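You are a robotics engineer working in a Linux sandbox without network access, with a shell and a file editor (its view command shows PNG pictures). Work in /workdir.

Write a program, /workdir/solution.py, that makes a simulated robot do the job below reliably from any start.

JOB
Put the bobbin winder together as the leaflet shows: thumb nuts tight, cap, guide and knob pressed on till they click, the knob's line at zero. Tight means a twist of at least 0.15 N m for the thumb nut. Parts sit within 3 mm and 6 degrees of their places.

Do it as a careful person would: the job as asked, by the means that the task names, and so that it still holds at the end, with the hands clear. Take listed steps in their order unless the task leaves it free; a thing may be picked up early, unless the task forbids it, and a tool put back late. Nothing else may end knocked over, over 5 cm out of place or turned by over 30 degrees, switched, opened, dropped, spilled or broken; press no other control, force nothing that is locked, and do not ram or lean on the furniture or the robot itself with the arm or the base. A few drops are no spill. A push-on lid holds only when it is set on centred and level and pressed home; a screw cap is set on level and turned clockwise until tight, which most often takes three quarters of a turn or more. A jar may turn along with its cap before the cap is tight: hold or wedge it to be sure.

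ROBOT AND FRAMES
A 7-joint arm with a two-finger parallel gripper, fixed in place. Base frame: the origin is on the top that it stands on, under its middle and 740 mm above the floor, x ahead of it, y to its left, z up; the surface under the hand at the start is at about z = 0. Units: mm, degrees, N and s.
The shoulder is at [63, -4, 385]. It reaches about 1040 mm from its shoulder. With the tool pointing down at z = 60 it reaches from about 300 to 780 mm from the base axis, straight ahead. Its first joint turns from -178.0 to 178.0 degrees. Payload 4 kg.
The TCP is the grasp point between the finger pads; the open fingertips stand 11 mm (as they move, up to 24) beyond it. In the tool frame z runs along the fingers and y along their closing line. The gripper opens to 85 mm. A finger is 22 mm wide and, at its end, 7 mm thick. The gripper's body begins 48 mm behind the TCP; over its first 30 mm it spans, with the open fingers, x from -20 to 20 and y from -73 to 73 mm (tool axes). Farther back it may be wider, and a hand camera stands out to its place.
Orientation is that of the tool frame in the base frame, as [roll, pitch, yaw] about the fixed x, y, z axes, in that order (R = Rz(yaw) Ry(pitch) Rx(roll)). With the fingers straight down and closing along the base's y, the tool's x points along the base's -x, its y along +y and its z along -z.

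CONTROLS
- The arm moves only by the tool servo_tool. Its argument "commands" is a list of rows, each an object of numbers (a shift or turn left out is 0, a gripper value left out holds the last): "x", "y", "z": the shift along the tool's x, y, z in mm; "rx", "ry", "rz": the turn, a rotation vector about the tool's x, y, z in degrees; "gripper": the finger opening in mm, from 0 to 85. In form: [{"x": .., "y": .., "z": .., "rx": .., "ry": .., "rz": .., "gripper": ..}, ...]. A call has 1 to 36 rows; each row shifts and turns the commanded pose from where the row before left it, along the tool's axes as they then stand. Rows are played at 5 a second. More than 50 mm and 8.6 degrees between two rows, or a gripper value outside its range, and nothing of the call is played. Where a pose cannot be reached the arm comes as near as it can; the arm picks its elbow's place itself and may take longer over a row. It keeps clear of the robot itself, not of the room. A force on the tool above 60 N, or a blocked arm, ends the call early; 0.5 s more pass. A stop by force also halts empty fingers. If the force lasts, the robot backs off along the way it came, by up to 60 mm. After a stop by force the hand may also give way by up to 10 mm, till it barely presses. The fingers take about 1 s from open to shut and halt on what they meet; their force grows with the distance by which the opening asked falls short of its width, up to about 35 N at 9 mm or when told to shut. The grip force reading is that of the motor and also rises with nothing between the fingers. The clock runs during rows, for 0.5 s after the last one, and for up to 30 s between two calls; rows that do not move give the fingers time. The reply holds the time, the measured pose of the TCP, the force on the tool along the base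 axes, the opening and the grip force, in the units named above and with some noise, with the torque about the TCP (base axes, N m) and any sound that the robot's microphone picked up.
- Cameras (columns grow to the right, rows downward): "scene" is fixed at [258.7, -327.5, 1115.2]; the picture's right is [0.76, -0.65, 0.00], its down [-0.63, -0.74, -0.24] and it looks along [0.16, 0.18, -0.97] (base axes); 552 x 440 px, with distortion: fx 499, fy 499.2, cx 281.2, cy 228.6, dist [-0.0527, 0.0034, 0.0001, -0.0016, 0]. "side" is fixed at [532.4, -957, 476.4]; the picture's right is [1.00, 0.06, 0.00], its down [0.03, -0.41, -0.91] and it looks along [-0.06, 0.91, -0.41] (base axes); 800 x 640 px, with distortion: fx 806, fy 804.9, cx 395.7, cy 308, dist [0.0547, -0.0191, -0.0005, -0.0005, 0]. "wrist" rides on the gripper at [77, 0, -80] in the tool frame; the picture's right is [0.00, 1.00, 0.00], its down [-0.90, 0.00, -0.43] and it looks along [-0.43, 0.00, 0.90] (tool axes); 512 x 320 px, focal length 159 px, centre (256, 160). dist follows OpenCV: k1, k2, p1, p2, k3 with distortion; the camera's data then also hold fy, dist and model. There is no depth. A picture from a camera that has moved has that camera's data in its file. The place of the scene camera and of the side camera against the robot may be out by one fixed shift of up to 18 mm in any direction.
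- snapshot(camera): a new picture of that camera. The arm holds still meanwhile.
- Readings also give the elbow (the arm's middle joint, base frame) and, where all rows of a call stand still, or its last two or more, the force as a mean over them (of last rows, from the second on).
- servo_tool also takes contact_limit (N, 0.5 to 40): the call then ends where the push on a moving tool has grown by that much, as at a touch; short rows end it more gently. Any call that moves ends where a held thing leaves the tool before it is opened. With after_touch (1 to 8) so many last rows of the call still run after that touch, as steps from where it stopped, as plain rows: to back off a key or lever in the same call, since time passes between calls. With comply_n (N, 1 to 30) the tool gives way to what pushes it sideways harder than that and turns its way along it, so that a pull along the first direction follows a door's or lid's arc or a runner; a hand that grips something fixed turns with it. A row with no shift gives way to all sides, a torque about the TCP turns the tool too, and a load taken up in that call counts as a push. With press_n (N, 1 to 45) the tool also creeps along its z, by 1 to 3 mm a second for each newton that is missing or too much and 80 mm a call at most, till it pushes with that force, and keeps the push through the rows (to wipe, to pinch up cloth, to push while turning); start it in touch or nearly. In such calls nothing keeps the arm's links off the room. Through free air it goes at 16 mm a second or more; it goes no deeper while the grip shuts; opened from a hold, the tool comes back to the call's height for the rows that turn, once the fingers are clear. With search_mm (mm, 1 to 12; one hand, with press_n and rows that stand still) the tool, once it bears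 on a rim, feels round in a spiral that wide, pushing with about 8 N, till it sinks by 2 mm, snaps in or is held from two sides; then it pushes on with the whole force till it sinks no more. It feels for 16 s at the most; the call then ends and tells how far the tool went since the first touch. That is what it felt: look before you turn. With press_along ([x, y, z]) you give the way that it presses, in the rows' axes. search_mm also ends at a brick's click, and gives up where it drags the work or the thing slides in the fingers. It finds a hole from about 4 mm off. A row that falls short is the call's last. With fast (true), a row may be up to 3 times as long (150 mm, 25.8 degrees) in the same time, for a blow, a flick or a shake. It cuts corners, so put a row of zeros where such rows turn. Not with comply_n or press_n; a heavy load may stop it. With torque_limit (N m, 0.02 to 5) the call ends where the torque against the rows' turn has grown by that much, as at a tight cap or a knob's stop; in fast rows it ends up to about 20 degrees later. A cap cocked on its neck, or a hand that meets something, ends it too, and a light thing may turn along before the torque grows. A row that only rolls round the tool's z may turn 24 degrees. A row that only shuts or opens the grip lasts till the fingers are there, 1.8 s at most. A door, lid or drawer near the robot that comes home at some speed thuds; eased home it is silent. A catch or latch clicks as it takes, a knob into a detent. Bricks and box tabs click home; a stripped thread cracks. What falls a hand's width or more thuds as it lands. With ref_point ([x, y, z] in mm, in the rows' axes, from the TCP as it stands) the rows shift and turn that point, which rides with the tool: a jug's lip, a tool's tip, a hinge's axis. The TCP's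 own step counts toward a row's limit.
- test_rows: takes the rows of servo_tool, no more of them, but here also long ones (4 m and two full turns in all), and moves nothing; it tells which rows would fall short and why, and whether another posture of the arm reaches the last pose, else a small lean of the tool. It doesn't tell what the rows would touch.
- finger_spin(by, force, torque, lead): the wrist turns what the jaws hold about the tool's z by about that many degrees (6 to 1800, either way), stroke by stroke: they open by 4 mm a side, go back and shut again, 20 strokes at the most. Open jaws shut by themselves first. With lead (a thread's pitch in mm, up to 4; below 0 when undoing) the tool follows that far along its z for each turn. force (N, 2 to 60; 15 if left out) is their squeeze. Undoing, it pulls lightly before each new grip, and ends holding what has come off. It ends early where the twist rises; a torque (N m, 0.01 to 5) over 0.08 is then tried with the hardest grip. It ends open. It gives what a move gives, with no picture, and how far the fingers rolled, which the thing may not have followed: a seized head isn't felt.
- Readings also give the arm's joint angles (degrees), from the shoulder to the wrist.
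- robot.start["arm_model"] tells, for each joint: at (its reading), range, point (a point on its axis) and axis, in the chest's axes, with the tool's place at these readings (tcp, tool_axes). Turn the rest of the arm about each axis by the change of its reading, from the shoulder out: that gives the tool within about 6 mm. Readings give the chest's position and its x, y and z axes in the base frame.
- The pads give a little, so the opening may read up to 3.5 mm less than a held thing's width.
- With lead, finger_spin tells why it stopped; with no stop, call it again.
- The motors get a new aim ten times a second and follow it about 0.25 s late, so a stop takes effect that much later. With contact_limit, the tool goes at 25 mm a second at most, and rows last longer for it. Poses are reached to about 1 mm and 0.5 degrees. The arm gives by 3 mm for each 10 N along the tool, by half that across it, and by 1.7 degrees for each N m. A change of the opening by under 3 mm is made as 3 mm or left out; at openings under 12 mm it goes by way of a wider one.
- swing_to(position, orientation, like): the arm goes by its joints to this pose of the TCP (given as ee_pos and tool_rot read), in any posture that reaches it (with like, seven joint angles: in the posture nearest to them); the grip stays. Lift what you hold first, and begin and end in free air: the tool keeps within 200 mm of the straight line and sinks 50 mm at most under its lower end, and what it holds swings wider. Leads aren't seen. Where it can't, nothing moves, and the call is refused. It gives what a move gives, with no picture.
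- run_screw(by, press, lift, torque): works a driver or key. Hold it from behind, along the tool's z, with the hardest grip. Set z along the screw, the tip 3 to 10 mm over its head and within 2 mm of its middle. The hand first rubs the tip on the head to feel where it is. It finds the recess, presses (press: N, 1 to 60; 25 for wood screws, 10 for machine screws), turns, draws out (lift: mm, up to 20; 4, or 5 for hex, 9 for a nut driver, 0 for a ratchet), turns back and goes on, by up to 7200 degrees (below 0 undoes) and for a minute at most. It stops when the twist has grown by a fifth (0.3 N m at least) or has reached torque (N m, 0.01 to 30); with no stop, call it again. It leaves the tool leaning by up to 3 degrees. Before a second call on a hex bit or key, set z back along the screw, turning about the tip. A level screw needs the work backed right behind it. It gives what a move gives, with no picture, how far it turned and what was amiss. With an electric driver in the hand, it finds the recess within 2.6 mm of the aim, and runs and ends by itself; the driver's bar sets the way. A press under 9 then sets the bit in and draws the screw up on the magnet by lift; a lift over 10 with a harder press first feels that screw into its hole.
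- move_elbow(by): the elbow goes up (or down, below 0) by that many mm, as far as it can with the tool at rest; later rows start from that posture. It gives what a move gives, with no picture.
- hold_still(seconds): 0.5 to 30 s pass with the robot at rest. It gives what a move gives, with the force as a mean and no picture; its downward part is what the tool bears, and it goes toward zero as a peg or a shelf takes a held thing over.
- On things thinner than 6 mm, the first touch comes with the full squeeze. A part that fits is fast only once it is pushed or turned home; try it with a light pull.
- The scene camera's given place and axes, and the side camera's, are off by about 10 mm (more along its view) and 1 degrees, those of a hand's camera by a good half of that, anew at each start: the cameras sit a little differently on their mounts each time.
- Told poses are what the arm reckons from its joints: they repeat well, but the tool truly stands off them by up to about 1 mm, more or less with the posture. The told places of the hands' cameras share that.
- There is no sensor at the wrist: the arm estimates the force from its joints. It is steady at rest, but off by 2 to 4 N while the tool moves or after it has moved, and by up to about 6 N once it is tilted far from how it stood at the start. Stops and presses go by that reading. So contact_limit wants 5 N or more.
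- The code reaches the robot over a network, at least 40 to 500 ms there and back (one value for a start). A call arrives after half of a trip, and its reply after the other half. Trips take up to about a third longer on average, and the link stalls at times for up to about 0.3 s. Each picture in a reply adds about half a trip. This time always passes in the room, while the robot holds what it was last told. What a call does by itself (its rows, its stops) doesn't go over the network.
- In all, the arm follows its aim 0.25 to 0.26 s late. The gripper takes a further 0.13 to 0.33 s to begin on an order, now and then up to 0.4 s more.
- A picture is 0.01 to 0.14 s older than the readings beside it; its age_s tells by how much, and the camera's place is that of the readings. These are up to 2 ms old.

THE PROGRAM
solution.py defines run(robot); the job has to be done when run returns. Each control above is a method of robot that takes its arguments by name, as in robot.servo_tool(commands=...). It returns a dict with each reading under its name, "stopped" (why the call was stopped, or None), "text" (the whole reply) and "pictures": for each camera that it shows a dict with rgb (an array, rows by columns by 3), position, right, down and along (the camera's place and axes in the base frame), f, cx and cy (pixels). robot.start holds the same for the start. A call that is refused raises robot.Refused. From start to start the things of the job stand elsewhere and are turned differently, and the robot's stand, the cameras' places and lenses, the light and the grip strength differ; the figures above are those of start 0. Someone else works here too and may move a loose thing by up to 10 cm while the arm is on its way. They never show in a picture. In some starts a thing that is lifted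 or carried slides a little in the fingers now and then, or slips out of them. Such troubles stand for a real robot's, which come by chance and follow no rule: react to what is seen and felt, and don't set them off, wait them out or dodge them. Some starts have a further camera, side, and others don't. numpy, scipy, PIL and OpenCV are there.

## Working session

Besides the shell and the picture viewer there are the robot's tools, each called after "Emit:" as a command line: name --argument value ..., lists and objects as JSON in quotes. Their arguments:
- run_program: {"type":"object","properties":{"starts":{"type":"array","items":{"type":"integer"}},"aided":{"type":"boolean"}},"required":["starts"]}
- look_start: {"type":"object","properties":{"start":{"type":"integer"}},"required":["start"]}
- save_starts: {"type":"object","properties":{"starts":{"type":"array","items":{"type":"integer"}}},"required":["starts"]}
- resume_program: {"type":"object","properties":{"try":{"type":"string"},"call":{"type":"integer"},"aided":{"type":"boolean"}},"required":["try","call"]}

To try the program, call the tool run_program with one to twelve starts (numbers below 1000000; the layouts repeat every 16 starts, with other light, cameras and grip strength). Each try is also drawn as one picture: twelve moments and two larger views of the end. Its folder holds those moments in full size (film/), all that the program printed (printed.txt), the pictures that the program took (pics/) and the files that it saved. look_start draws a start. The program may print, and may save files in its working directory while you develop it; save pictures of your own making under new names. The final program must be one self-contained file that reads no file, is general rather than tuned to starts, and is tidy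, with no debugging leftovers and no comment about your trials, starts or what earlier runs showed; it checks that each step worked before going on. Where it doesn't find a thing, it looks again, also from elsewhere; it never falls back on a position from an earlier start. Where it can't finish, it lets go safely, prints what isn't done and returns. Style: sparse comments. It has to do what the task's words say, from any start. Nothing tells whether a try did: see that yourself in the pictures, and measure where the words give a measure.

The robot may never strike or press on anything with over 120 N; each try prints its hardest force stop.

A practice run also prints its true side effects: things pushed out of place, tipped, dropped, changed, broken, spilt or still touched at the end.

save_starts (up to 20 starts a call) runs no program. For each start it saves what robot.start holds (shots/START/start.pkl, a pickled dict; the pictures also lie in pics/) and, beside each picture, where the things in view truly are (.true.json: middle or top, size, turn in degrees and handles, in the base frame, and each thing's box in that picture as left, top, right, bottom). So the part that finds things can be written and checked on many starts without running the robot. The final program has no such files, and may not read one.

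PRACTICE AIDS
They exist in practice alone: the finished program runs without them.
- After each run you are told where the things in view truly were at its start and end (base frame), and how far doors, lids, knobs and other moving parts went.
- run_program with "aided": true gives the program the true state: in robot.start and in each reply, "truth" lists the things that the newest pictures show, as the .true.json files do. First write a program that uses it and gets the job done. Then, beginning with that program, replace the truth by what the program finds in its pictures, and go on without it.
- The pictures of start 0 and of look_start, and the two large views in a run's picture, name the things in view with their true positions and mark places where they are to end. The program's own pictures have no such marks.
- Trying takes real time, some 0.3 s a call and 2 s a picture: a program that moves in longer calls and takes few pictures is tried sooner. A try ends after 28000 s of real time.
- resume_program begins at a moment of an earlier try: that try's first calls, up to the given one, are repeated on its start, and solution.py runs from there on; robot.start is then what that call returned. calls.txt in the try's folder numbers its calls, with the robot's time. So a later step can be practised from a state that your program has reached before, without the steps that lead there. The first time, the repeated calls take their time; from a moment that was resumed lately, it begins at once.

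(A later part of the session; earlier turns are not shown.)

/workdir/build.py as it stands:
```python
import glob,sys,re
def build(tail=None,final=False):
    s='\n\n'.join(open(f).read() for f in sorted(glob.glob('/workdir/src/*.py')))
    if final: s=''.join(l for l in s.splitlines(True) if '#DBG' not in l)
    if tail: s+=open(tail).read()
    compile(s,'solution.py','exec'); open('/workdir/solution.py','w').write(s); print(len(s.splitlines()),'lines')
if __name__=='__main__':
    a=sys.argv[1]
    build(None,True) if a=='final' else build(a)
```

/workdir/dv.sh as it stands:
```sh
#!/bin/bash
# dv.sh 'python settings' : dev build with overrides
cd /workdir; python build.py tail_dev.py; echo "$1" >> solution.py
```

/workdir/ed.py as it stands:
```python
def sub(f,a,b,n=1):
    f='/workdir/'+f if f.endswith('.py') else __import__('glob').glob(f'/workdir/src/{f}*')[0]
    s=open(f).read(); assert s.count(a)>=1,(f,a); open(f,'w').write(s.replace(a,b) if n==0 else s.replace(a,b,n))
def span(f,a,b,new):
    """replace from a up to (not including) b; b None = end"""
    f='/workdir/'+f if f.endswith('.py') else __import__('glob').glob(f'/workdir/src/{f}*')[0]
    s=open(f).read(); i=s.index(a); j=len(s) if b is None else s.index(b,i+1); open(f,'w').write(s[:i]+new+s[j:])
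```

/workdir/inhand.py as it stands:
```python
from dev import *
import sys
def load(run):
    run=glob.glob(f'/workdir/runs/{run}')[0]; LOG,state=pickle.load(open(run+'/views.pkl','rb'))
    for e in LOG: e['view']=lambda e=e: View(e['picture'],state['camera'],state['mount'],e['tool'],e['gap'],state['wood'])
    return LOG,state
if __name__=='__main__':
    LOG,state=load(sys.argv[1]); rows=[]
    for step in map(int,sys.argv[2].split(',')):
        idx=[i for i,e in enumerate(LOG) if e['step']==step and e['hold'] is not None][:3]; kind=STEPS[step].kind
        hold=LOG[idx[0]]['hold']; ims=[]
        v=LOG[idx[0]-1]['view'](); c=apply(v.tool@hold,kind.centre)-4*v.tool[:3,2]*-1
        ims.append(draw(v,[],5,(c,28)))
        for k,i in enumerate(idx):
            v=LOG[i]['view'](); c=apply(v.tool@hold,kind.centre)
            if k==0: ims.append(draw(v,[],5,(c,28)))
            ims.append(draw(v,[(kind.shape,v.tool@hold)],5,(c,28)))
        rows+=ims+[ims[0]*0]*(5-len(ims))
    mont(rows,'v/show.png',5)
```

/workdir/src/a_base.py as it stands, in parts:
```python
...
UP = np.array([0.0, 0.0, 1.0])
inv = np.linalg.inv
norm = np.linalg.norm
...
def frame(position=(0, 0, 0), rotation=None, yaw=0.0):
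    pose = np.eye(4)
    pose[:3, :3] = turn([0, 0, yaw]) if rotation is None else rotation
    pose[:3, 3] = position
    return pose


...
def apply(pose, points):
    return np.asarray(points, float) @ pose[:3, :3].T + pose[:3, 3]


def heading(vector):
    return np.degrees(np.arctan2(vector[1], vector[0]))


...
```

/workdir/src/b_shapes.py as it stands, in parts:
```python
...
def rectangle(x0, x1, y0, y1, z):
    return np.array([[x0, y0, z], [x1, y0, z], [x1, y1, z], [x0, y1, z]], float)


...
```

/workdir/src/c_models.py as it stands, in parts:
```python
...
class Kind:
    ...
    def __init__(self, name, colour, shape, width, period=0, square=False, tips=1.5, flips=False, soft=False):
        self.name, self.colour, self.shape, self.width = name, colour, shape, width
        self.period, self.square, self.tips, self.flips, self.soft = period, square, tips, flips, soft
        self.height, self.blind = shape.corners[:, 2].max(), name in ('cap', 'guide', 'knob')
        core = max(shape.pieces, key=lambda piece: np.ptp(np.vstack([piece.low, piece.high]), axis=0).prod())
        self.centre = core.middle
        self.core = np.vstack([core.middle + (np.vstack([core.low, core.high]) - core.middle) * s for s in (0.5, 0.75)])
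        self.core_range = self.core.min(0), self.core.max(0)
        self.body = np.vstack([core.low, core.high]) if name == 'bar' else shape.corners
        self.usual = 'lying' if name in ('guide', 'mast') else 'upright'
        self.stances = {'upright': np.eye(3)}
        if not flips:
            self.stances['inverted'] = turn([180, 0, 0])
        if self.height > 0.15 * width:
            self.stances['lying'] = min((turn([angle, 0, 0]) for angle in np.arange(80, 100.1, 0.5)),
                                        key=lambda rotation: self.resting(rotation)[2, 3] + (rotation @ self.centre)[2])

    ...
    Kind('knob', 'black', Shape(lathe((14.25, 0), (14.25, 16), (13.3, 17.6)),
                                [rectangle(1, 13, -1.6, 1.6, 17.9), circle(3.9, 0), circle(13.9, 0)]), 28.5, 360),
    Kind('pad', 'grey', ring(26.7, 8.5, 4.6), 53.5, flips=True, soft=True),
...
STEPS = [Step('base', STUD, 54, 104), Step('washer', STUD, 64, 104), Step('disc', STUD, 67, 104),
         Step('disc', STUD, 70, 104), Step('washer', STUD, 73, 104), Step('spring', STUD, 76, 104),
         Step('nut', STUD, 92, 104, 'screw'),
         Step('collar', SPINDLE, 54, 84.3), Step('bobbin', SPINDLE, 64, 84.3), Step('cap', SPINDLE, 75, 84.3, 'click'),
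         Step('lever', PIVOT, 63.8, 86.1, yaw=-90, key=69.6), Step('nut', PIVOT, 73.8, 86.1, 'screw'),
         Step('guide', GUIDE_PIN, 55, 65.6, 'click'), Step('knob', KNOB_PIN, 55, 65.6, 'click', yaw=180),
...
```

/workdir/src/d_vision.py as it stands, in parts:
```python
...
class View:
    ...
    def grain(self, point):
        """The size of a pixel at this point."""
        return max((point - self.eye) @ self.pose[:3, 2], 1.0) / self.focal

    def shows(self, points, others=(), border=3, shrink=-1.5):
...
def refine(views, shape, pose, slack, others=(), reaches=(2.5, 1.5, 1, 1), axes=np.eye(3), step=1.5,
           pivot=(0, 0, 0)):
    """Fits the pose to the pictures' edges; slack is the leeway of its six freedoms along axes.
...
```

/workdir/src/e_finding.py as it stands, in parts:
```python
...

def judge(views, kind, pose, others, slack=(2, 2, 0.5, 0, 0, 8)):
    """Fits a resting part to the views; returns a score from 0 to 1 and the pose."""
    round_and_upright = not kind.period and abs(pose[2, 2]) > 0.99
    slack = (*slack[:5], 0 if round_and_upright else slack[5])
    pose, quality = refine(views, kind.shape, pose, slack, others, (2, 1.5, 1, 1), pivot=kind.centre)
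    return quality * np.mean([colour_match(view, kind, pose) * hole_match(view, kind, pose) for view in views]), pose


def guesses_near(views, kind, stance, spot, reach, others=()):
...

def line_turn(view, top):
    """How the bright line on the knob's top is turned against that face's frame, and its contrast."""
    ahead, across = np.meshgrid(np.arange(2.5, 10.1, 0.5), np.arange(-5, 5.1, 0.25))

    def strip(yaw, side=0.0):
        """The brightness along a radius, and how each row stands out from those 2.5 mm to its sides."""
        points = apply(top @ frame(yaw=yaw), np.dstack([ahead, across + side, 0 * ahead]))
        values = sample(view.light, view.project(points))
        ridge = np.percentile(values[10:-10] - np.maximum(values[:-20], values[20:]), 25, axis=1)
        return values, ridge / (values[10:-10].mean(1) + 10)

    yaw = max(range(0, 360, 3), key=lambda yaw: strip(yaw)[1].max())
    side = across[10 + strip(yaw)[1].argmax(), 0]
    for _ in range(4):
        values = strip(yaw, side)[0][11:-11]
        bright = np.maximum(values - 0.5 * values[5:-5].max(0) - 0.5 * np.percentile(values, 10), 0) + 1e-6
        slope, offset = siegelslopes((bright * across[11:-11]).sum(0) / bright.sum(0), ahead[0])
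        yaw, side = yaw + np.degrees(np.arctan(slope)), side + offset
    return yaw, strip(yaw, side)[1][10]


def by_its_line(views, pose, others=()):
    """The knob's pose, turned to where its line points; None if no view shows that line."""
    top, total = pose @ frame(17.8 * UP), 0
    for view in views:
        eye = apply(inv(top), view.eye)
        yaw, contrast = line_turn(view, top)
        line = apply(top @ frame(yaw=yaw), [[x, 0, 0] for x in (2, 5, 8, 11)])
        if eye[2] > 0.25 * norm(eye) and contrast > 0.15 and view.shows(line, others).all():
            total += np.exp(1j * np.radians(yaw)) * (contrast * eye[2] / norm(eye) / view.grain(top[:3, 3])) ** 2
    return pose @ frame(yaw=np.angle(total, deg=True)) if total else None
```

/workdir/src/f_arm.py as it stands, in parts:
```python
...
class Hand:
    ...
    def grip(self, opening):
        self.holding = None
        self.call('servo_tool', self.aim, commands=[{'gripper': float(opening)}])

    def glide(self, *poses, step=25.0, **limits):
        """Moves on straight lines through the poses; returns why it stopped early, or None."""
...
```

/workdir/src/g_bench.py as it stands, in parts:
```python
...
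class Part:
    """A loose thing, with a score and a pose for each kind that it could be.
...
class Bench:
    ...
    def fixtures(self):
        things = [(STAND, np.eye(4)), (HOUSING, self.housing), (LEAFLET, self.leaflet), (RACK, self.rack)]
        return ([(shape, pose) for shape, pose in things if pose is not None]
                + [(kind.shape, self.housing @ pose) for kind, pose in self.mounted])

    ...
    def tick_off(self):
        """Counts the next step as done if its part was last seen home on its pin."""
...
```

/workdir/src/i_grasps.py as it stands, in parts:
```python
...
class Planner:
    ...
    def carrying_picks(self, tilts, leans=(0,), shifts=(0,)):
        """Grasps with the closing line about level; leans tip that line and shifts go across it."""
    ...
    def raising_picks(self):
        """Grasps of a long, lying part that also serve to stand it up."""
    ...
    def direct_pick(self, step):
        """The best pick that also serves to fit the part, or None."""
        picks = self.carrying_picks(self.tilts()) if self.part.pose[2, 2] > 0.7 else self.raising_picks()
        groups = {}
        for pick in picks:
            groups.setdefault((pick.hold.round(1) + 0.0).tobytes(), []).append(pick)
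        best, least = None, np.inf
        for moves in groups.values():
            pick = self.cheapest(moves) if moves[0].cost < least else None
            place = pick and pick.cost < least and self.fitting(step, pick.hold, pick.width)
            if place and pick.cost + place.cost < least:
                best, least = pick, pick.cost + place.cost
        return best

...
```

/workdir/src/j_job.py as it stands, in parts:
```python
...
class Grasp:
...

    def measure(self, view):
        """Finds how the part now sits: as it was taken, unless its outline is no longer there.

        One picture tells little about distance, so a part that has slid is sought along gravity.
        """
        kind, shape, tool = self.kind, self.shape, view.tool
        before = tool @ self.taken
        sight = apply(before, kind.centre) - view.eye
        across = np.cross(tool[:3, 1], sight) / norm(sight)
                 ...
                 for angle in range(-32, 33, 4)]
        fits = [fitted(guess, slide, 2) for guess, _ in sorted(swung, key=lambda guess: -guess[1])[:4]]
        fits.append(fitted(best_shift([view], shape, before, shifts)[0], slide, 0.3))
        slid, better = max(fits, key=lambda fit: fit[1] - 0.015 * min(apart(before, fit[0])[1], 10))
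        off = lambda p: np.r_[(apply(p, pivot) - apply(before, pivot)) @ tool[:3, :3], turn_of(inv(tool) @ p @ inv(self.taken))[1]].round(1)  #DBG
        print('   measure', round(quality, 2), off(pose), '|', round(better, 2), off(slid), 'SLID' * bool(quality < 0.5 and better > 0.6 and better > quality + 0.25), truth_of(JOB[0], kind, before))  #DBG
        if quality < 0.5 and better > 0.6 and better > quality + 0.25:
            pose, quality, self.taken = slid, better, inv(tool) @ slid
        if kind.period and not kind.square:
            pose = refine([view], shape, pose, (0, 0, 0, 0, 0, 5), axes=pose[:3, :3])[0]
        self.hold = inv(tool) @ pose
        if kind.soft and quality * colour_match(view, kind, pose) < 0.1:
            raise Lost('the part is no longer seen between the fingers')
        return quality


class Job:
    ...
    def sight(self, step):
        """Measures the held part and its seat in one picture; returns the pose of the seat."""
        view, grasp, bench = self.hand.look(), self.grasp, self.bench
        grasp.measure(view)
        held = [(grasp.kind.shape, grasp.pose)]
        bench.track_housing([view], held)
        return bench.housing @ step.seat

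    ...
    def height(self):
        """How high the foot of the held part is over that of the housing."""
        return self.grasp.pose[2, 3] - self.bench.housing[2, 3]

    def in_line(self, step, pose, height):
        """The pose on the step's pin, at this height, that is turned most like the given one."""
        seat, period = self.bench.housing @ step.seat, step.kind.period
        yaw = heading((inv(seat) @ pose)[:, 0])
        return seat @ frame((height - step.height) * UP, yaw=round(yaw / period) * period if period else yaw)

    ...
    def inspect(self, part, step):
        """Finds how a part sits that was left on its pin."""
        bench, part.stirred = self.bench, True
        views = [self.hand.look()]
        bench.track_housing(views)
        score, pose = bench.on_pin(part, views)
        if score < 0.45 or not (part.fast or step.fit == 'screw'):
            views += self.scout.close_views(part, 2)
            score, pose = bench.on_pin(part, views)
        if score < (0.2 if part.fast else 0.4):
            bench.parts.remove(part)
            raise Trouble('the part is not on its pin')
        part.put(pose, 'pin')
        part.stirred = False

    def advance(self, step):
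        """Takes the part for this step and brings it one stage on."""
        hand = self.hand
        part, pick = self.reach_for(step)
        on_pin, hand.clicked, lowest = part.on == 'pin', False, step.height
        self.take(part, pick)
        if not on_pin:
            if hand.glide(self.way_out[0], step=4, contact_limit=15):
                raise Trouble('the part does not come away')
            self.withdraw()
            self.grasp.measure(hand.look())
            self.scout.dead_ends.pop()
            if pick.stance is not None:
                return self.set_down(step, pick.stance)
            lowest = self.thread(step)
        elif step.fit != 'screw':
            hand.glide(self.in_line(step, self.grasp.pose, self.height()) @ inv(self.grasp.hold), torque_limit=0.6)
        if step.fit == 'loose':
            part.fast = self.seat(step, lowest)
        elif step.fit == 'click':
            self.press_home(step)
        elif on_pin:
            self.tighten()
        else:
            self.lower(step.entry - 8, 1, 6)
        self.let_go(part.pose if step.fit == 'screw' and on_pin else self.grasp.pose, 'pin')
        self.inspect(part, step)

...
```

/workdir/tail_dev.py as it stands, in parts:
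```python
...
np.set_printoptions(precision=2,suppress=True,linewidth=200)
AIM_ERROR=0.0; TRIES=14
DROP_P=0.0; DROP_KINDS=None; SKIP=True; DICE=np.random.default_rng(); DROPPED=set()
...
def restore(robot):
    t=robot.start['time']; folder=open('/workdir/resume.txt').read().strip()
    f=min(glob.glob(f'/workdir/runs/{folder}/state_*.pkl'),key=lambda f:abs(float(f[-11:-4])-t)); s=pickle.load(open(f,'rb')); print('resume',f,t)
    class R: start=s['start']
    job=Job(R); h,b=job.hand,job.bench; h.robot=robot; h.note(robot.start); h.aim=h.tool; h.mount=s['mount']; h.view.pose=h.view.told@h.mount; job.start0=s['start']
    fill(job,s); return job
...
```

```bash
cd /workdir && python - <<'EOF'
from ed import *
span('e',"def by_its_line(",None,'''def by_its_line(views, pose, others):
    """The knob's pose, turned to where its line points if the views show that."""
    top, total = pose @ frame(17.8 * UP), 0
    for view in views:
        eye = apply(inv(top), view.eye)
        if eye[2] > 0.33 * norm(eye):
            yaw, contrast = line_turn(view, top)
            if contrast > 0.15 and view.shows(apply(top @ frame(yaw=yaw), np.outer([2, 5, 8, 11], [1, 0, 0])), others).all():
                total += np.exp(1j * np.radians(yaw)) * (eye[2] / norm(eye) / view.grain(top[:3, 3])) ** 2
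    return pose @ frame(yaw=np.angle(total, deg=True))
''')
s=open('src/e_finding.py').read(); i=s.index('def line_turn('); new=s[i:]; s=s[:i].rstrip('\n')+'\n'
s=s.replace('def judge(',new+'\n\ndef judge(',1); open('src/e_finding.py','w').write(s)
sub('e',"""    pose, quality = refine(views, kind.shape, pose, slack, others, (2, 1.5, 1, 1), pivot=kind.centre)
""","""    pose, quality = refine(views, kind.shape, pose, slack, others, (2, 1.5, 1, 1), pivot=kind.centre)
    if kind.lined and quality > 0.5:
        pose = by_its_line(views, pose, others)
""")
sub('c',"self.height, self.blind = shape.corners[:, 2].max(), name in ('cap', 'guide', 'knob')","self.height, self.blind, self.lined = shape.corners[:, 2].max(), name in ('cap', 'guide', 'knob'), name == 'knob'")
sub('c',"rectangle(1, 13, -1.6, 1.6, 17.9)","rectangle(0.5, 13, -1.3, 1.3, 17.9)")
sub('j',"""        if kind.period and not kind.square:
            pose = refine([view], shape, pose, (0, 0, 0, 0, 0, 5), axes=pose[:3, :3])[0]
""","""        if kind.lined:
            spin = frame(yaw=heading((inv(pose) @ by_its_line([view], pose, others))[:, 0]))
            pose, self.taken = pose @ spin, self.taken @ spin
""")
sub('j',"    def measure(self, view):","    def measure(self, view, others=()):")
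sub('j',"""        grasp.measure(view)
        held =""","""        grasp.measure(view, bench.fixtures())
        held =""")
sub('j',"if score < 0.45 or not (part.fast or step.fit == 'screw'):","if score < 0.45 or step.kind.lined or not (part.fast or step.fit == 'screw'):")
sub('j',"""        elif step.fit != 'screw':
            hand.glide(self.in_line(step, self.grasp.pose, self.height()) @ inv(self.grasp.hold), torque_limit=0.6)
""","""        elif step.fit != 'screw':
            self.sight(step)
            hand.glide(self.in_line(step, self.grasp.pose, self.height()) @ inv(self.grasp.hold), step=1, torque_limit=0.3)
""")
sub('i',"""        picks = self.carrying_picks(self.tilts()) if self.part.pose[2, 2] > 0.7 else self.raising_picks()
""","""        # Tilted far back, the camera no longer sees the line on the knob in the fingers.
        tilts = [tilt for tilt in self.tilts() if tilt >= -20 or self.fine or not self.kind.lined]
        picks = self.carrying_picks(tilts) if self.part.pose[2, 2] > 0.7 else self.raising_picks()
""")
EOF
cat > x_knob.py <<'EOF'
_restore=restore
def restore(robot):
    job=_restore(robot); b=job.bench; k,pose=b.mounted.pop(); b.steps=STEPS[13:14]; JOB.append(job)
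    part=Part({k:(0.8,b.housing@pose)},'pin'); part.fast=True; b.parts.append(part); job.hand.grip(60)
    job.inspect(part,b.steps[0]); print(b.tick_off(),heading((inv(b.housing@STEPS[13].seat)@part.pose)[:,0]))
    return job
EOF
echo 028_start114 > resume.txt; ./dv.sh "TRIES=4
$(cat x_knob.py)"; ls runs/028_start114/state_013*; grep -E " 135[0-9]\.[0-9] s" runs/028_start114/calls.txt
```

```text
2440 lines
runs/028_start114/state_01308.0.pkl
runs/028_start114/state_01357.8.pkl
563 1350.5 s servo_tool
564 1351.6 s servo_tool
565 1353.1 s servo_tool
566 1355.0 s servo_tool
567 1356.2 s hold_still
568 1356.4 s snapshot
569 1357.8 s hold_still
570 1359.8 s servo_tool
```

Emit:
resume_program --try "028_start114" --call 569

```text
start 114: the program ran to its end; ended at 1746 s after 182 calls; force stops 0; side effects: none; picture: runs/030_start114/film.png
truly, at the start (base frame, mm): winder housing middle [413.0, -109.0, 58.0], turned -42.0 degrees; tension base middle [243.0, -172.0, 5.0], turned 176.0 degrees; felt washer middle [312.0, 186.0, 26.0], turned -42.0 degrees; tension disc middle [267.0, 226.0, 26.0], turned -42.0 degrees; tension disc middle [357.0, 146.0, 26.0], turned -42.0 degrees; felt washer middle [401.0, 106.0, 26.0], turned -42.0 degrees; tension spring middle [315.0, -277.0, 8.0], turned 100.0 degrees; stop lever middle [774.0, -360.0, 5.0], turned 69.0 degrees; drive collar middle [639.0, -101.0, 5.0], turned -43.0 degrees; empty bobbin middle [419.0, -305.0, 6.0], turned 6.0 degrees; felt pad middle [519.0, -15.0, 5.0], turned 137.0 degrees; cone holder middle [434.0, 52.0, 21.0], turned 119.0 degrees; quilting thread cone middle [107.0, 333.0, 50.0], turned -90.0 degrees; square mast middle [230.0, 259.0, 89.0], turned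 -42.0 degrees; eyelet bar middle [798.0, -189.0, 14.0], turned 114.0 degrees; thumb nut middle [294.0, 41.0, 7.0], turned -74.0 degrees
truly, at the end (base frame, mm): winder housing middle [413.0, -109.0, 58.0], turned -42.0 degrees; tension base middle [395.0, -141.0, 59.0], turned -166.0 degrees; felt washer middle [395.0, -141.0, 74.0], turned -103.0 degrees; tension disc middle [395.0, -141.0, 71.0], turned -73.0 degrees; tension disc middle [395.0, -141.0, 68.0], turned -102.0 degrees; felt washer middle [395.0, -142.0, 65.0], turned -87.0 degrees; tension spring middle [395.0, -142.0, 84.0], turned 117.0 degrees; stop lever middle [498.0, -164.0, 69.0], turned -135.0 degrees; drive collar middle [457.0, -201.0, 59.0], turned 49.0 degrees; empty bobbin middle [457.0, -201.0, 70.0], turned 77.0 degrees; felt pad middle [519.0, -15.0, 5.0], turned 137.0 degrees; cone holder middle [434.0, 52.0, 21.0], turned 119.0 degrees; quilting thread cone middle [107.0, 333.0, 50.0], turned -90.0 degrees; square mast middle [230.0, 259.0, 89.0], turned -42.0 degrees; eyelet bar middle [798.0, -189.0, 14.0], turned 114.0 degrees; thumb nut middle [511.0, -150.0, 81.0], turned 9.0 degrees
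resume /workdir/runs/028_start114/state_01411.1.pkl 1398.5
   track 20 0 0.71 [-0.4  0.6  0.4] 0.15
   on pin 0.0 [-0.  0.  0.] | 0.91 [-0.  -0.1 -0. ] 14.0 True 
   on pin 0.0 [-0.  0.  0.] | 0.78 [-0.6 -0.4 -0.5] 7.0 True 
   tick 0.8 [-0.6 -0.4 -0.5] 30.1
False 30.13523339882666
END knob it does not go home
left 0 cpu 20
```

```bash
cd /workdir && sed -i "s/t=robot.start\['time'\]; folder=open/t=RESUME_T or robot.start['time']; folder=open/; s/^AIM_ERROR=0.0; TRIES=14/AIM_ERROR=0.0; TRIES=14; RESUME_T=None/" tail_dev.py && ./dv.sh "TRIES=4; RESUME_T=1357.8
$(cat x_knob.py)"
```

```text
2440 lines
```

Emit:
resume_program --try "028_start114" --call 569

```text
start 114: the program ran to its end; ended at 1560 s after 109 calls; force stops 0; side effects: none; picture: runs/031_start114/film.png
truly, at the start (base frame, mm): winder housing middle [413.0, -109.0, 58.0], turned -42.0 degrees; tension base middle [243.0, -172.0, 5.0], turned 176.0 degrees; felt washer middle [312.0, 186.0, 26.0], turned -42.0 degrees; tension disc middle [267.0, 226.0, 26.0], turned -42.0 degrees; tension disc middle [357.0, 146.0, 26.0], turned -42.0 degrees; felt washer middle [401.0, 106.0, 26.0], turned -42.0 degrees; tension spring middle [315.0, -277.0, 8.0], turned 100.0 degrees; stop lever middle [774.0, -360.0, 5.0], turned 69.0 degrees; drive collar middle [639.0, -101.0, 5.0], turned -43.0 degrees; empty bobbin middle [419.0, -305.0, 6.0], turned 6.0 degrees; felt pad middle [519.0, -15.0, 5.0], turned 137.0 degrees; cone holder middle [434.0, 52.0, 21.0], turned 119.0 degrees; quilting thread cone middle [107.0, 333.0, 50.0], turned -90.0 degrees; square mast middle [230.0, 259.0, 89.0], turned -42.0 degrees; eyelet bar middle [798.0, -189.0, 14.0], turned 114.0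 degrees; thumb nut middle [294.0, 41.0, 7.0], turned -74.0 degrees
truly, at the end (base frame, mm): winder housing middle [413.0, -109.0, 58.0], turned -42.0 degrees; tension base middle [395.0, -141.0, 59.0], turned -166.0 degrees; felt washer middle [395.0, -141.0, 74.0], turned -103.0 degrees; tension disc middle [395.0, -141.0, 71.0], turned -73.0 degrees; tension disc middle [395.0, -141.0, 68.0], turned -102.0 degrees; felt washer middle [395.0, -142.0, 65.0], turned -87.0 degrees; tension spring middle [395.0, -142.0, 84.0], turned 117.0 degrees; stop lever middle [498.0, -164.0, 69.0], turned -135.0 degrees; drive collar middle [457.0, -201.0, 59.0], turned 49.0 degrees; empty bobbin middle [457.0, -201.0, 70.0], turned 77.0 degrees; felt pad middle [519.0, -15.0, 5.0], turned 137.0 degrees; cone holder middle [434.0, 52.0, 21.0], turned 119.0 degrees; quilting thread cone middle [107.0, 333.0, 50.0], turned -90.0 degrees; square mast middle [230.0, 259.0, 89.0], turned -42.0 degrees; eyelet bar middle [798.0, -189.0, 14.0], turned 114.0 degrees; thumb nut middle [511.0, -150.0, 81.0], turned 9.0 degrees
resume /workdir/runs/028_start114/state_01357.8.pkl 1357.8
   track 20 0 0.7 [0.3 0.5 0.3] 0.14
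   on pin 0.78 [ 0.1  0.  -0.4] | 0.81 [-0.1  0.2 -0.5] 5.0 True 
   on pin 0.76 [ 0.2  0.1 -0.4] | 0.76 [ 0.2  0.3 -0.5] 1.0 True 
   tick 0.8 [ 0.2  0.1 -0.4] 16.0
False -16.00700632468612
left 0 cpu 6
```

```bash
cd /workdir; ls runs | tail -5; ls runs/031_start114; cat runs/031_start114/log.txt | tail -40; cat runs/031_start114/trace.txt | tail -60
```

```text
028_start114
028_start115
029_start115
030_start114
031_start114
calls.txt
film
film.png
log.txt
pics
printed.txt
solution.py
state_01410.4.pkl
state_01441.5.pkl
state_01483.2.pkl
state_01526.9.pkl
trace.txt
views.pkl
knob t 1410.4 pin [333. -88.  63.] lean 0.0 tilt -10.0 cost 0.4 
   review {'knob': 0.76} [334.2 -88.   62.9]
   near 0.72 [-0.1 -0.   0.3] 55.2 
   measure 0.89 [-0.3 -0.  -0.2  0.1] | 0.91 [-0.1 -0.1 -0.6  1.8]  
   track 20 0 0.75 [ 0.3 -0.7  0.6] -0.15
   track 20 0 0.84 [-0.1  0.2  0.2] -0.15
   on pin 0.78 [ 0.  -0.  -0.5] | 0.8 [0.  0.2 0.2] 4.0 True 
   on pin 0.8 [ 0.1 -0.1 -0.2] | 0.79 [ 0.1  0.1 -0.2] 1.0 True 
   tick 0.8 [ 0.1 -0.1 -0.2] 12.6
knob t 1441.5 pin [334. -88.  63.] lean 0.0 tilt 10.0 cost 0.4 
   review {'knob': 0.77} [333.6 -88.7  63. ]
   near 0.73 [ 0.  -0.2  0.3] 55.3 
   measure 0.88 [-0.2  0.1 -0.1  0. ] | 0.87 [ 0.1  0.1 -0.5  0. ]  
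   track 20 0 0.8 [-0.  0.  0.] 0.24
   track 20 0 0.82 [-0.3 -0.2 -0.2] -0.17
   on pin 0.77 [-0.   0.2  0.2] | 0.81 [0.3 0.  3.5] 4.0 True 
   on pin 0.73 [ 0.  -0.4 -0. ] | 0.76 [-0.  -0.3  0. ] 2.0 True 
   tick 0.8 [ 0.  -0.4 -0. ] 11.0
knob t 1483.2 pin [334. -88.  63.] lean 0.0 tilt 20.0 cost 0.6 
   review {'knob': 0.82} [334.1 -87.7  62.7]
   near 0.73 [ 0.1 -0.3  0.4] 55.1 
   measure 0.47 [-0.   0.1 -0.  -0. ] | 0.77 [-0.3 -0.4 -0.2 -7. ] SLID 
   track 20 0 0.77 [0.3 0.1 0.1] -0.22
   track 20 0 0.76 [0.6 0.5 0.3] 0.25
   on pin 0.84 [ 0.3 -0.2 -0.4] | 0.81 [ 0.3 -0.2  0.9] 0.0 True 
   on pin 0.76 [ 0.5  0.2 -0. ] | 0.77 [0.5 0.3 0. ] 1.0 True 
   tick 0.8 [ 0.5  0.2 -0. ] 4.3
knob t 1526.9 pin [334. -87.  63.] lean 0.0 tilt -20.0 cost 0.7 
   review {'knob': 0.81} [334.  -88.7  63.2]
   near 0.81 [-0.   0.3  0.2] 55.4 
   measure 0.93 [-0.1  0.1 -0.1  0. ] | 0.92 [-0.   0.1 -0.1  0. ]  
   track 20 0 0.68 [-0.5 -0.5  0.4] -0.02
   track 20 0 0.85 [ 0.4 -0.1  0.2] -0.2
   on pin 0.81 [ 0.2  0.4 -0.6] | 0.8 [ 0.2  0.3 -0.6] 0.0 True 
   on pin 0.78 [ 0.5  0.4 -0.6] | 0.78 [ 0.4  0.5 -0.5] 2.0 True 
   tick 0.8 [ 0.5  0.4 -0.6] 1.3
1438.4 swing_to 0 {} [338.7, -104.8, 132.6] F [-1.3, 1.3, -3.4] M [0.04, -0.06, -0.06] gap 43.1 0.0 None [] [-32, 43, 1, 112, -16, 52, -13]
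1439.6 hold_still 0 {'seconds': 0.5} [338.6, -104.5, 132.6] F [-1.3, 1.2, -3.4] M [0.06, -0.07, -0.04] gap 43.1 0.0 None [] 
1441.5 hold_still 0 {'seconds': 0.5} [338.6, -104.5, 132.6] F [-1.2, 1.2, -3.5] M [0.06, -0.06, -0.04] gap 43.1 0.0 None [] 
1442.5 servo_tool 1 {} [338.6, -104.5, 132.6] F [-1.3, 1.2, -3.4] M [0.06, -0.07, -0.04] gap 43.1 0.0 None [] 
1449.8 swing_to 0 {} [349.1, -86.9, 155.7] F [0.1, -1.7, -3.0] M [0.11, 0.04, -0.01] gap 43.1 0.2 None [] [10, 34, 32, 124, -22, 37, -137]
1451.0 hold_still 0 {'seconds': 0.5} [348.9, -86.8, 155.8] F [-0.1, -1.8, -3.0] M [0.14, 0.01, 0.01] gap 43.1 0.0 None [] 
1455.0 servo_tool 15 {'contact_limit': 8} [337.0, -88.3, 85.9] F [-0.2, 0.7, -1.6] M [-0.13, -0.18, 0.12] gap 43.1 0.0 None [] 
1456.4 hold_still 0 {'seconds': 0.5} [337.0, -88.2, 85.9] F [-0.1, 0.6, -1.8] M [-0.13, -0.19, 0.11] gap 43.1 0.1 None [] 
1458.1 servo_tool 3 {'contact_limit': 8} [336.2, -88.3, 82.8] F [0.1, -0.1, -1.6] M [-0.05, -0.13, 0.11] gap 43.1 0.0 None [] 
1460.0 servo_tool 1 {} [336.5, -88.4, 82.8] F [0.6, 1.0, -3.3] M [-0.21, -0.04, 0.13] gap 29.9 23.6 None [] 
1461.3 hold_still 0 {'seconds': 0.5} [336.5, -88.4, 82.8] F [0.9, 0.9, -3.2] M [-0.2, -0.06, 0.13] gap 29.9 23.9 None [] 
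1462.9 servo_tool 3 {'torque_limit': 0.3} [336.4, -88.2, 82.8] F [0.3, -1.3, -1.9] M [0.07, -0.02, 0.05] gap 29.9 24.3 stopped in row 3: the torque grew by the amount asked; the commanded pose is now the measu [] 
1463.8 servo_tool 1 {} [336.4, -88.2, 82.8] F [0.1, -1.2, -1.7] M [0.04, 0.01, 0.05] gap 29.9 23.5 None [] 
1465.2 servo_tool 1 {} [336.4, -88.2, 82.8] F [0.3, -1.1, -2.0] M [0.02, 0.01, 0.03] gap 44.0 0.0 None [] 
1466.9 servo_tool 5 {} [349.1, -86.7, 157.1] F [0.2, -0.4, -3.6] M [-0.01, -0.02, -0.1] gap 44.0 0.0 None [] 
1468.1 hold_still 0 {'seconds': 0.5} [348.9, -86.7, 156.7] F [0.3, -0.4, -3.4] M [0.0, 0.02, -0.1] gap 44.0 0.1 None [] 
1475.6 swing_to 0 {} [327.4, -104.5, 133.2] F [-0.6, -0.5, -4.1] M [0.25, -0.16, -0.12] gap 44.0 0.0 None [] [-46, 39, 0, 126, -38, 38, -19]
1476.8 hold_still 0 {'seconds': 0.5} [327.4, -104.5, 133.3] F [-0.4, -0.6, -4.1] M [0.28, -0.13, -0.12] gap 44.0 0.0 None [] 
1480.2 swing_to 0 {} [348.4, -97.3, 132.6] F [-2.0, 0.3, -4.7] M [0.1, -0.08, -0.05] gap 44.0 0.0 None [] [-20, 45, -1, 106, 0, 57, -1]
1481.4 hold_still 0 {'seconds': 0.5} [348.3, -97.5, 132.6] F [-2.0, 0.4, -4.9] M [0.1, -0.06, -0.02] gap 44.0 0.1 None [] 
1483.2 hold_still 0 {'seconds': 0.5} [348.3, -97.5, 132.6] F [-1.9, 0.4, -4.8] M [0.08, -0.06, -0.05] gap 44.0 0.2 None [] 
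1484.3 servo_tool 1 {} [348.3, -97.5, 132.5] F [-1.9, 0.3, -5.0] M [0.11, -0.05, -0.04] gap 44.0 0.1 None [] 
1491.5 swing_to 0 {} [337.6, -118.2, 153.2] F [0.0, -0.5, -2.1] M [-0.01, -0.15, -0.05] gap 44.0 0.0 None [] [-60, 39, -31, 121, 6, 37, 124]
1492.7 hold_still 0 {'seconds': 0.5} [337.6, -118.2, 153.2] F [0.1, -0.5, -2.1] M [-0.02, -0.15, -0.04] gap 44.0 0.1 None [] 
1497.2 servo_tool 16 {'contact_limit': 8} [334.9, -94.3, 86.2] F [-0.9, -0.7, -3.3] M [0.21, -0.18, 0.08] gap 44.0 0.0 None [] 
1498.4 hold_still 0 {'seconds': 0.5} [335.1, -94.5, 86.6] F [-0.9, -0.8, -3.2] M [0.21, -0.2, 0.07] gap 44.0 0.2 None [] 
1500.0 servo_tool 3 {'contact_limit': 8} [334.2, -93.2, 82.9] F [0.2, -1.3, -0.5] M [0.12, -0.08, 0.17] gap 44.0 0.0 None [] 
1501.5 servo_tool 1 {} [334.7, -93.5, 82.9] F [1.2, 1.3, -1.4] M [0.02, -0.23, 0.09] gap 29.9 23.8 None [] 
1502.8 hold_still 0 {'seconds': 0.5} [334.7, -93.5, 82.9] F [1.6, 1.4, -1.5] M [0.06, -0.25, 0.1] gap 29.9 23.7 None [] 
1504.5 servo_tool 3 {'torque_limit': 0.3} [336.3, -95.4, 82.3] F [1.4, -0.5, -4.2] M [-0.03, -0.03, -0.04] gap 29.9 23.7 None [] 
1505.5 servo_tool 1 {} [336.4, -95.4, 82.3] F [1.0, -1.0, -4.7] M [-0.03, -0.05, -0.02] gap 29.9 23.3 None [] 
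1506.8 servo_tool 1 {} [335.9, -94.9, 82.3] F [0.3, 0.0, -2.9] M [0.13, 0.02, 0.07] gap 44.0 0.1 None [] 
1508.5 servo_tool 5 {} [347.2, -127.2, 149.9] F [-0.7, 0.4, -2.6] M [0.01, -0.12, 0.0] gap 44.0 0.1 None [] 
1509.7 hold_still 0 {'seconds': 0.5} [347.1, -127.0, 149.4] F [-0.3, -0.1, -1.7] M [0.0, -0.09, 0.01] gap 44.0 0.1 None [] 
1511.8 swing_to 0 {} [347.4, -127.4, 219.7] F [-0.1, 0.2, -2.9] M [0.17, -0.04, -0.02] gap 44.0 0.0 None [] [-62, 37, -34, 108, 3, 60, 135]
1515.6 swing_to 0 {} [328.3, -96.8, 152.0] F [1.8, -1.0, -1.6] M [0.18, 0.26, -0.03] gap 44.0 0.0 None [] [-28, 39, -18, 116, 19, 50, 78]
1519.5 swing_to 0 {} [344.9, -76.0, 132.5] F [0.3, -1.1, -3.3] M [-0.03, 0.15, 0.16] gap 44.0 0.1 None [] [8, 40, 0, 123, 35, 40, 21]
1520.7 hold_still 0 {'seconds': 0.5} [344.9, -76.1, 132.6] F [0.6, -0.9, -3.2] M [-0.03, 0.15, 0.16] gap 44.0 0.0 None [] 
1523.7 swing_to 0 {} [347.6, -97.8, 132.9] F [-0.7, -1.0, -3.4] M [0.21, 0.0, 0.06] gap 44.0 0.0 None [] [-18, 45, 1, 106, -1, 57, 0]
1525.0 hold_still 0 {'seconds': 0.5} [347.6, -97.5, 133.0] F [-0.6, -1.0, -3.6] M [0.22, 0.02, 0.06] gap 44.0 0.1 None [] 
1526.9 hold_still 0 {'seconds': 0.5} [347.6, -97.5, 133.0] F [-0.8, -1.1, -3.4] M [0.23, -0.03, 0.04] gap 44.0 0.1 None [] 
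1528.0 servo_tool 1 {} [347.6, -97.5, 133.0] F [-0.8, -1.0, -3.5] M [0.23, -0.01, 0.05] gap 44.0 0.0 None [] 
1530.1 swing_to 0 {} [340.8, -117.5, 153.9] F [0.4, -0.7, -4.2] M [0.26, 0.07, 0.03] gap 44.0 0.0 None [] [-36, 35, 1, 120, -20, 42, -24]
1531.3 hold_still 0 {'seconds': 0.5} [341.0, -117.5, 153.8] F [0.5, -0.7, -4.2] M [0.27, 0.07, 0.01] gap 44.0 0.1 None [] 
1535.4 servo_tool 15 {'contact_limit': 8} [335.0, -95.1, 86.4] F [0.1, -0.9, -2.4] M [0.15, -0.08, 0.14] gap 44.0 0.1 None [] 
1536.7 hold_still 0 {'seconds': 0.5} [335.2, -95.3, 86.7] F [0.3, -0.8, -2.5] M [0.16, -0.04, 0.15] gap 44.0 0.0 None [] 
1538.3 servo_tool 3 {'contact_limit': 8} [334.9, -92.8, 83.6] F [0.4, -0.8, -2.4] M [0.09, -0.02, 0.11] gap 44.0 0.1 None [] 
1539.9 servo_tool 1 {} [334.8, -92.9, 83.6] F [0.2, -1.1, -2.4] M [0.12, -0.03, 0.1] gap 29.9 23.8 None [] 
1541.1 hold_still 0 {'seconds': 0.5} [334.8, -92.9, 83.6] F [0.3, -1.0, -2.3] M [0.1, -0.02, 0.11] gap 29.9 23.7 None [] 
1542.4 servo_tool 1 {'torque_limit': 0.3} [335.2, -92.8, 83.6] F [-2.3, -3.4, -1.1] M [0.28, -0.08, -0.02] gap 29.9 23.9 None [] 
1543.3 servo_tool 1 {} [335.2, -92.8, 83.6] F [-2.5, -3.3, -1.5] M [0.27, -0.06, -0.03] gap 29.9 24.2 None [] 
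1544.6 servo_tool 1 {} [335.6, -92.8, 83.6] F [0.0, -1.3, -1.2] M [0.11, -0.06, 0.04] gap 44.0 0.1 None [] 
1546.3 servo_tool 5 {} [342.7, -117.6, 154.9] F [0.8, 0.4, -4.5] M [0.02, 0.09, 0.03] gap 44.0 0.0 None [] 
1547.5 hold_still 0 {'seconds': 0.5} [342.7, -117.6, 154.1] F [0.2, -0.5, -4.3] M [0.12, -0.02, 0.0] gap 44.0 0.0 None [] 
1549.4 swing_to 0 {} [332.4, -105.1, 132.3] F [0.9, -0.3, -1.0] M [-0.01, -0.02, 0.03] gap 44.0 0.0 None [] [-39, 41, 1, 118, -25, 46, -18]
1550.6 hold_still 0 {'seconds': 0.5} [332.6, -105.4, 132.5] F [0.9, -0.5, -1.2] M [0.02, 0.0, 0.04] gap 44.0 0.0 None [] 
1553.5 swing_to 0 {} [350.2, -92.1, 132.8] F [-0.3, -0.4, -2.6] M [0.05, 0.07, 0.01] gap 44.0 0.1 None [] [-12, 45, 0, 107, 7, 56, 7]
1554.7 hold_still 0 {'seconds': 0.5} [350.2, -92.0, 133.1] F [-0.1, -0.9, -2.8] M [0.09, 0.08, -0.01] gap 44.0 0.1 None [] 
1556.3 servo_tool 1 {} [350.2, -92.0, 133.1] F [-0.2, -0.7, -2.9] M [0.08, 0.1, -0.03] gap 44.0 0.0 None [] 
1559.4 servo_tool 7 {'contact_limit': 10} [350.1, -92.0, 193.1] F [-2.0, -0.3, -5.1] M [0.05, -0.02, 0.06] gap 44.0 0.2 None [] 
```

```bash
cd /workdir; wc -l src/*; cat build.py; cat dv.sh; cat kn.py; cat x_knob.py
```

```text
    82 src/a_base.py
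   130 src/b_shapes.py
   136 src/c_models.py
   237 src/d_vision.py
   332 src/e_finding.py
   318 src/f_arm.py
   257 src/g_bench.py
   177 src/h_scout.py
   257 src/i_grasps.py
   415 src/j_job.py
  2341 total
import glob,sys,re
def build(tail=None,final=False):
    s='\n\n'.join(open(f).read() for f in sorted(glob.glob('/workdir/src/*.py')))
    if final: s=''.join(l for l in s.splitlines(True) if '#DBG' not in l)
    if tail: s+=open(tail).read()
    compile(s,'solution.py','exec'); open('/workdir/solution.py','w').write(s); print(len(s.splitlines()),'lines')
if __name__=='__main__':
    a=sys.argv[1]
    build(None,True) if a=='final' else build(a)
#!/bin/bash
# dv.sh 'python settings' : dev build with overrides
cd /workdir; python build.py tail_dev.py; echo "$1" >> solution.py
"""kn.py RUNGLOB [show]: direction of the knob's line in the later views; clicks and torque stops"""
from inhand import *
import re
ims=[]
for f in sorted(glob.glob(f'/workdir/runs/{sys.argv[1]}')):
    L,S=load(f.split('/')[-1]); H=S['housing']; top=apply(H,[*KNOB_PIN,72.6])
    others=[(KINDS[k].shape,H@p) for k,p in S['mounted'] if k!='knob']
    V=[(e,e['view']()) for e in L if e['step']>=13 and norm(e['tool'][:3,3]-top)<200]
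    t13=max(e['time'] for e in L if e['step']==13)
    V=[(e,v) for e,v in V if (e['step']>13 or e['time']>=t13) and v.shows(top+level_grid(14,7),[(e_k.shape,v.tool@e['hold']) for e_k in [STEPS[min(e['step'],18)].kind] if e['hold'] is not None],shrink=0).all()]
    V=sorted(V,key=lambda ev:ev[1].grain(top)*norm(ev[1].eye-top)/(ev[1].eye-top)[2])[:6]; out=[]
    for e,v in V:
        x,y=np.meshgrid(np.arange(-16,16,.2),np.arange(16,-16,-.2))
        im=sample(v.rgb,v.project(apply(H,np.stack([x+KNOB_PIN[0],y+KNOB_PIN[1],0*x+72.6],-1)))); g=im.mean(-1)
        zone=(x>-11)&(x<-2.5)&(abs(y)<5); w=np.maximum(g-(g[zone].max()+np.percentile(g[zone],20))/2,0)*zone
        cols=w.sum(0)>0
        if cols.sum()>25 and np.median(g[np.hypot(x,y)<11])<0.7*g[zone].max():
            yc=(w*y).sum(0)[cols]/w.sum(0)[cols]; out.append(f"{np.degrees(np.arctan(np.polyfit(x[0][cols],yc,1)[0])):.1f}@{v.grain(top):.1f}")
        ims.append(np.clip(im[...,::-1],0,255).astype(np.uint8))
    ims+=[ims[0]*0]*(6-len(V))
    log=open(f+'/log.txt').read()
    print(f.split('/')[-1],'line',' '.join(out),'clicks',len(re.findall(r'press \d+ True',log)),'tight',log.count('torque asked'))
cv2.imwrite('/workdir/v/a.png',np.vstack([np.hstack(ims[i:i+6]) for i in range(0,len(ims),6)]))
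_restore=restore
def restore(robot):
    job=_restore(robot); b=job.bench; k,pose=b.mounted.pop(); b.steps=STEPS[13:14]; JOB.append(job)
    part=Part({k:(0.8,b.housing@pose)},'pin'); part.fast=True; b.parts.append(part); job.hand.grip(60)
    job.inspect(part,b.steps[0]); print(b.tick_off(),heading((inv(b.housing@STEPS[13].seat)@part.pose)[:,0]))
    return job
```

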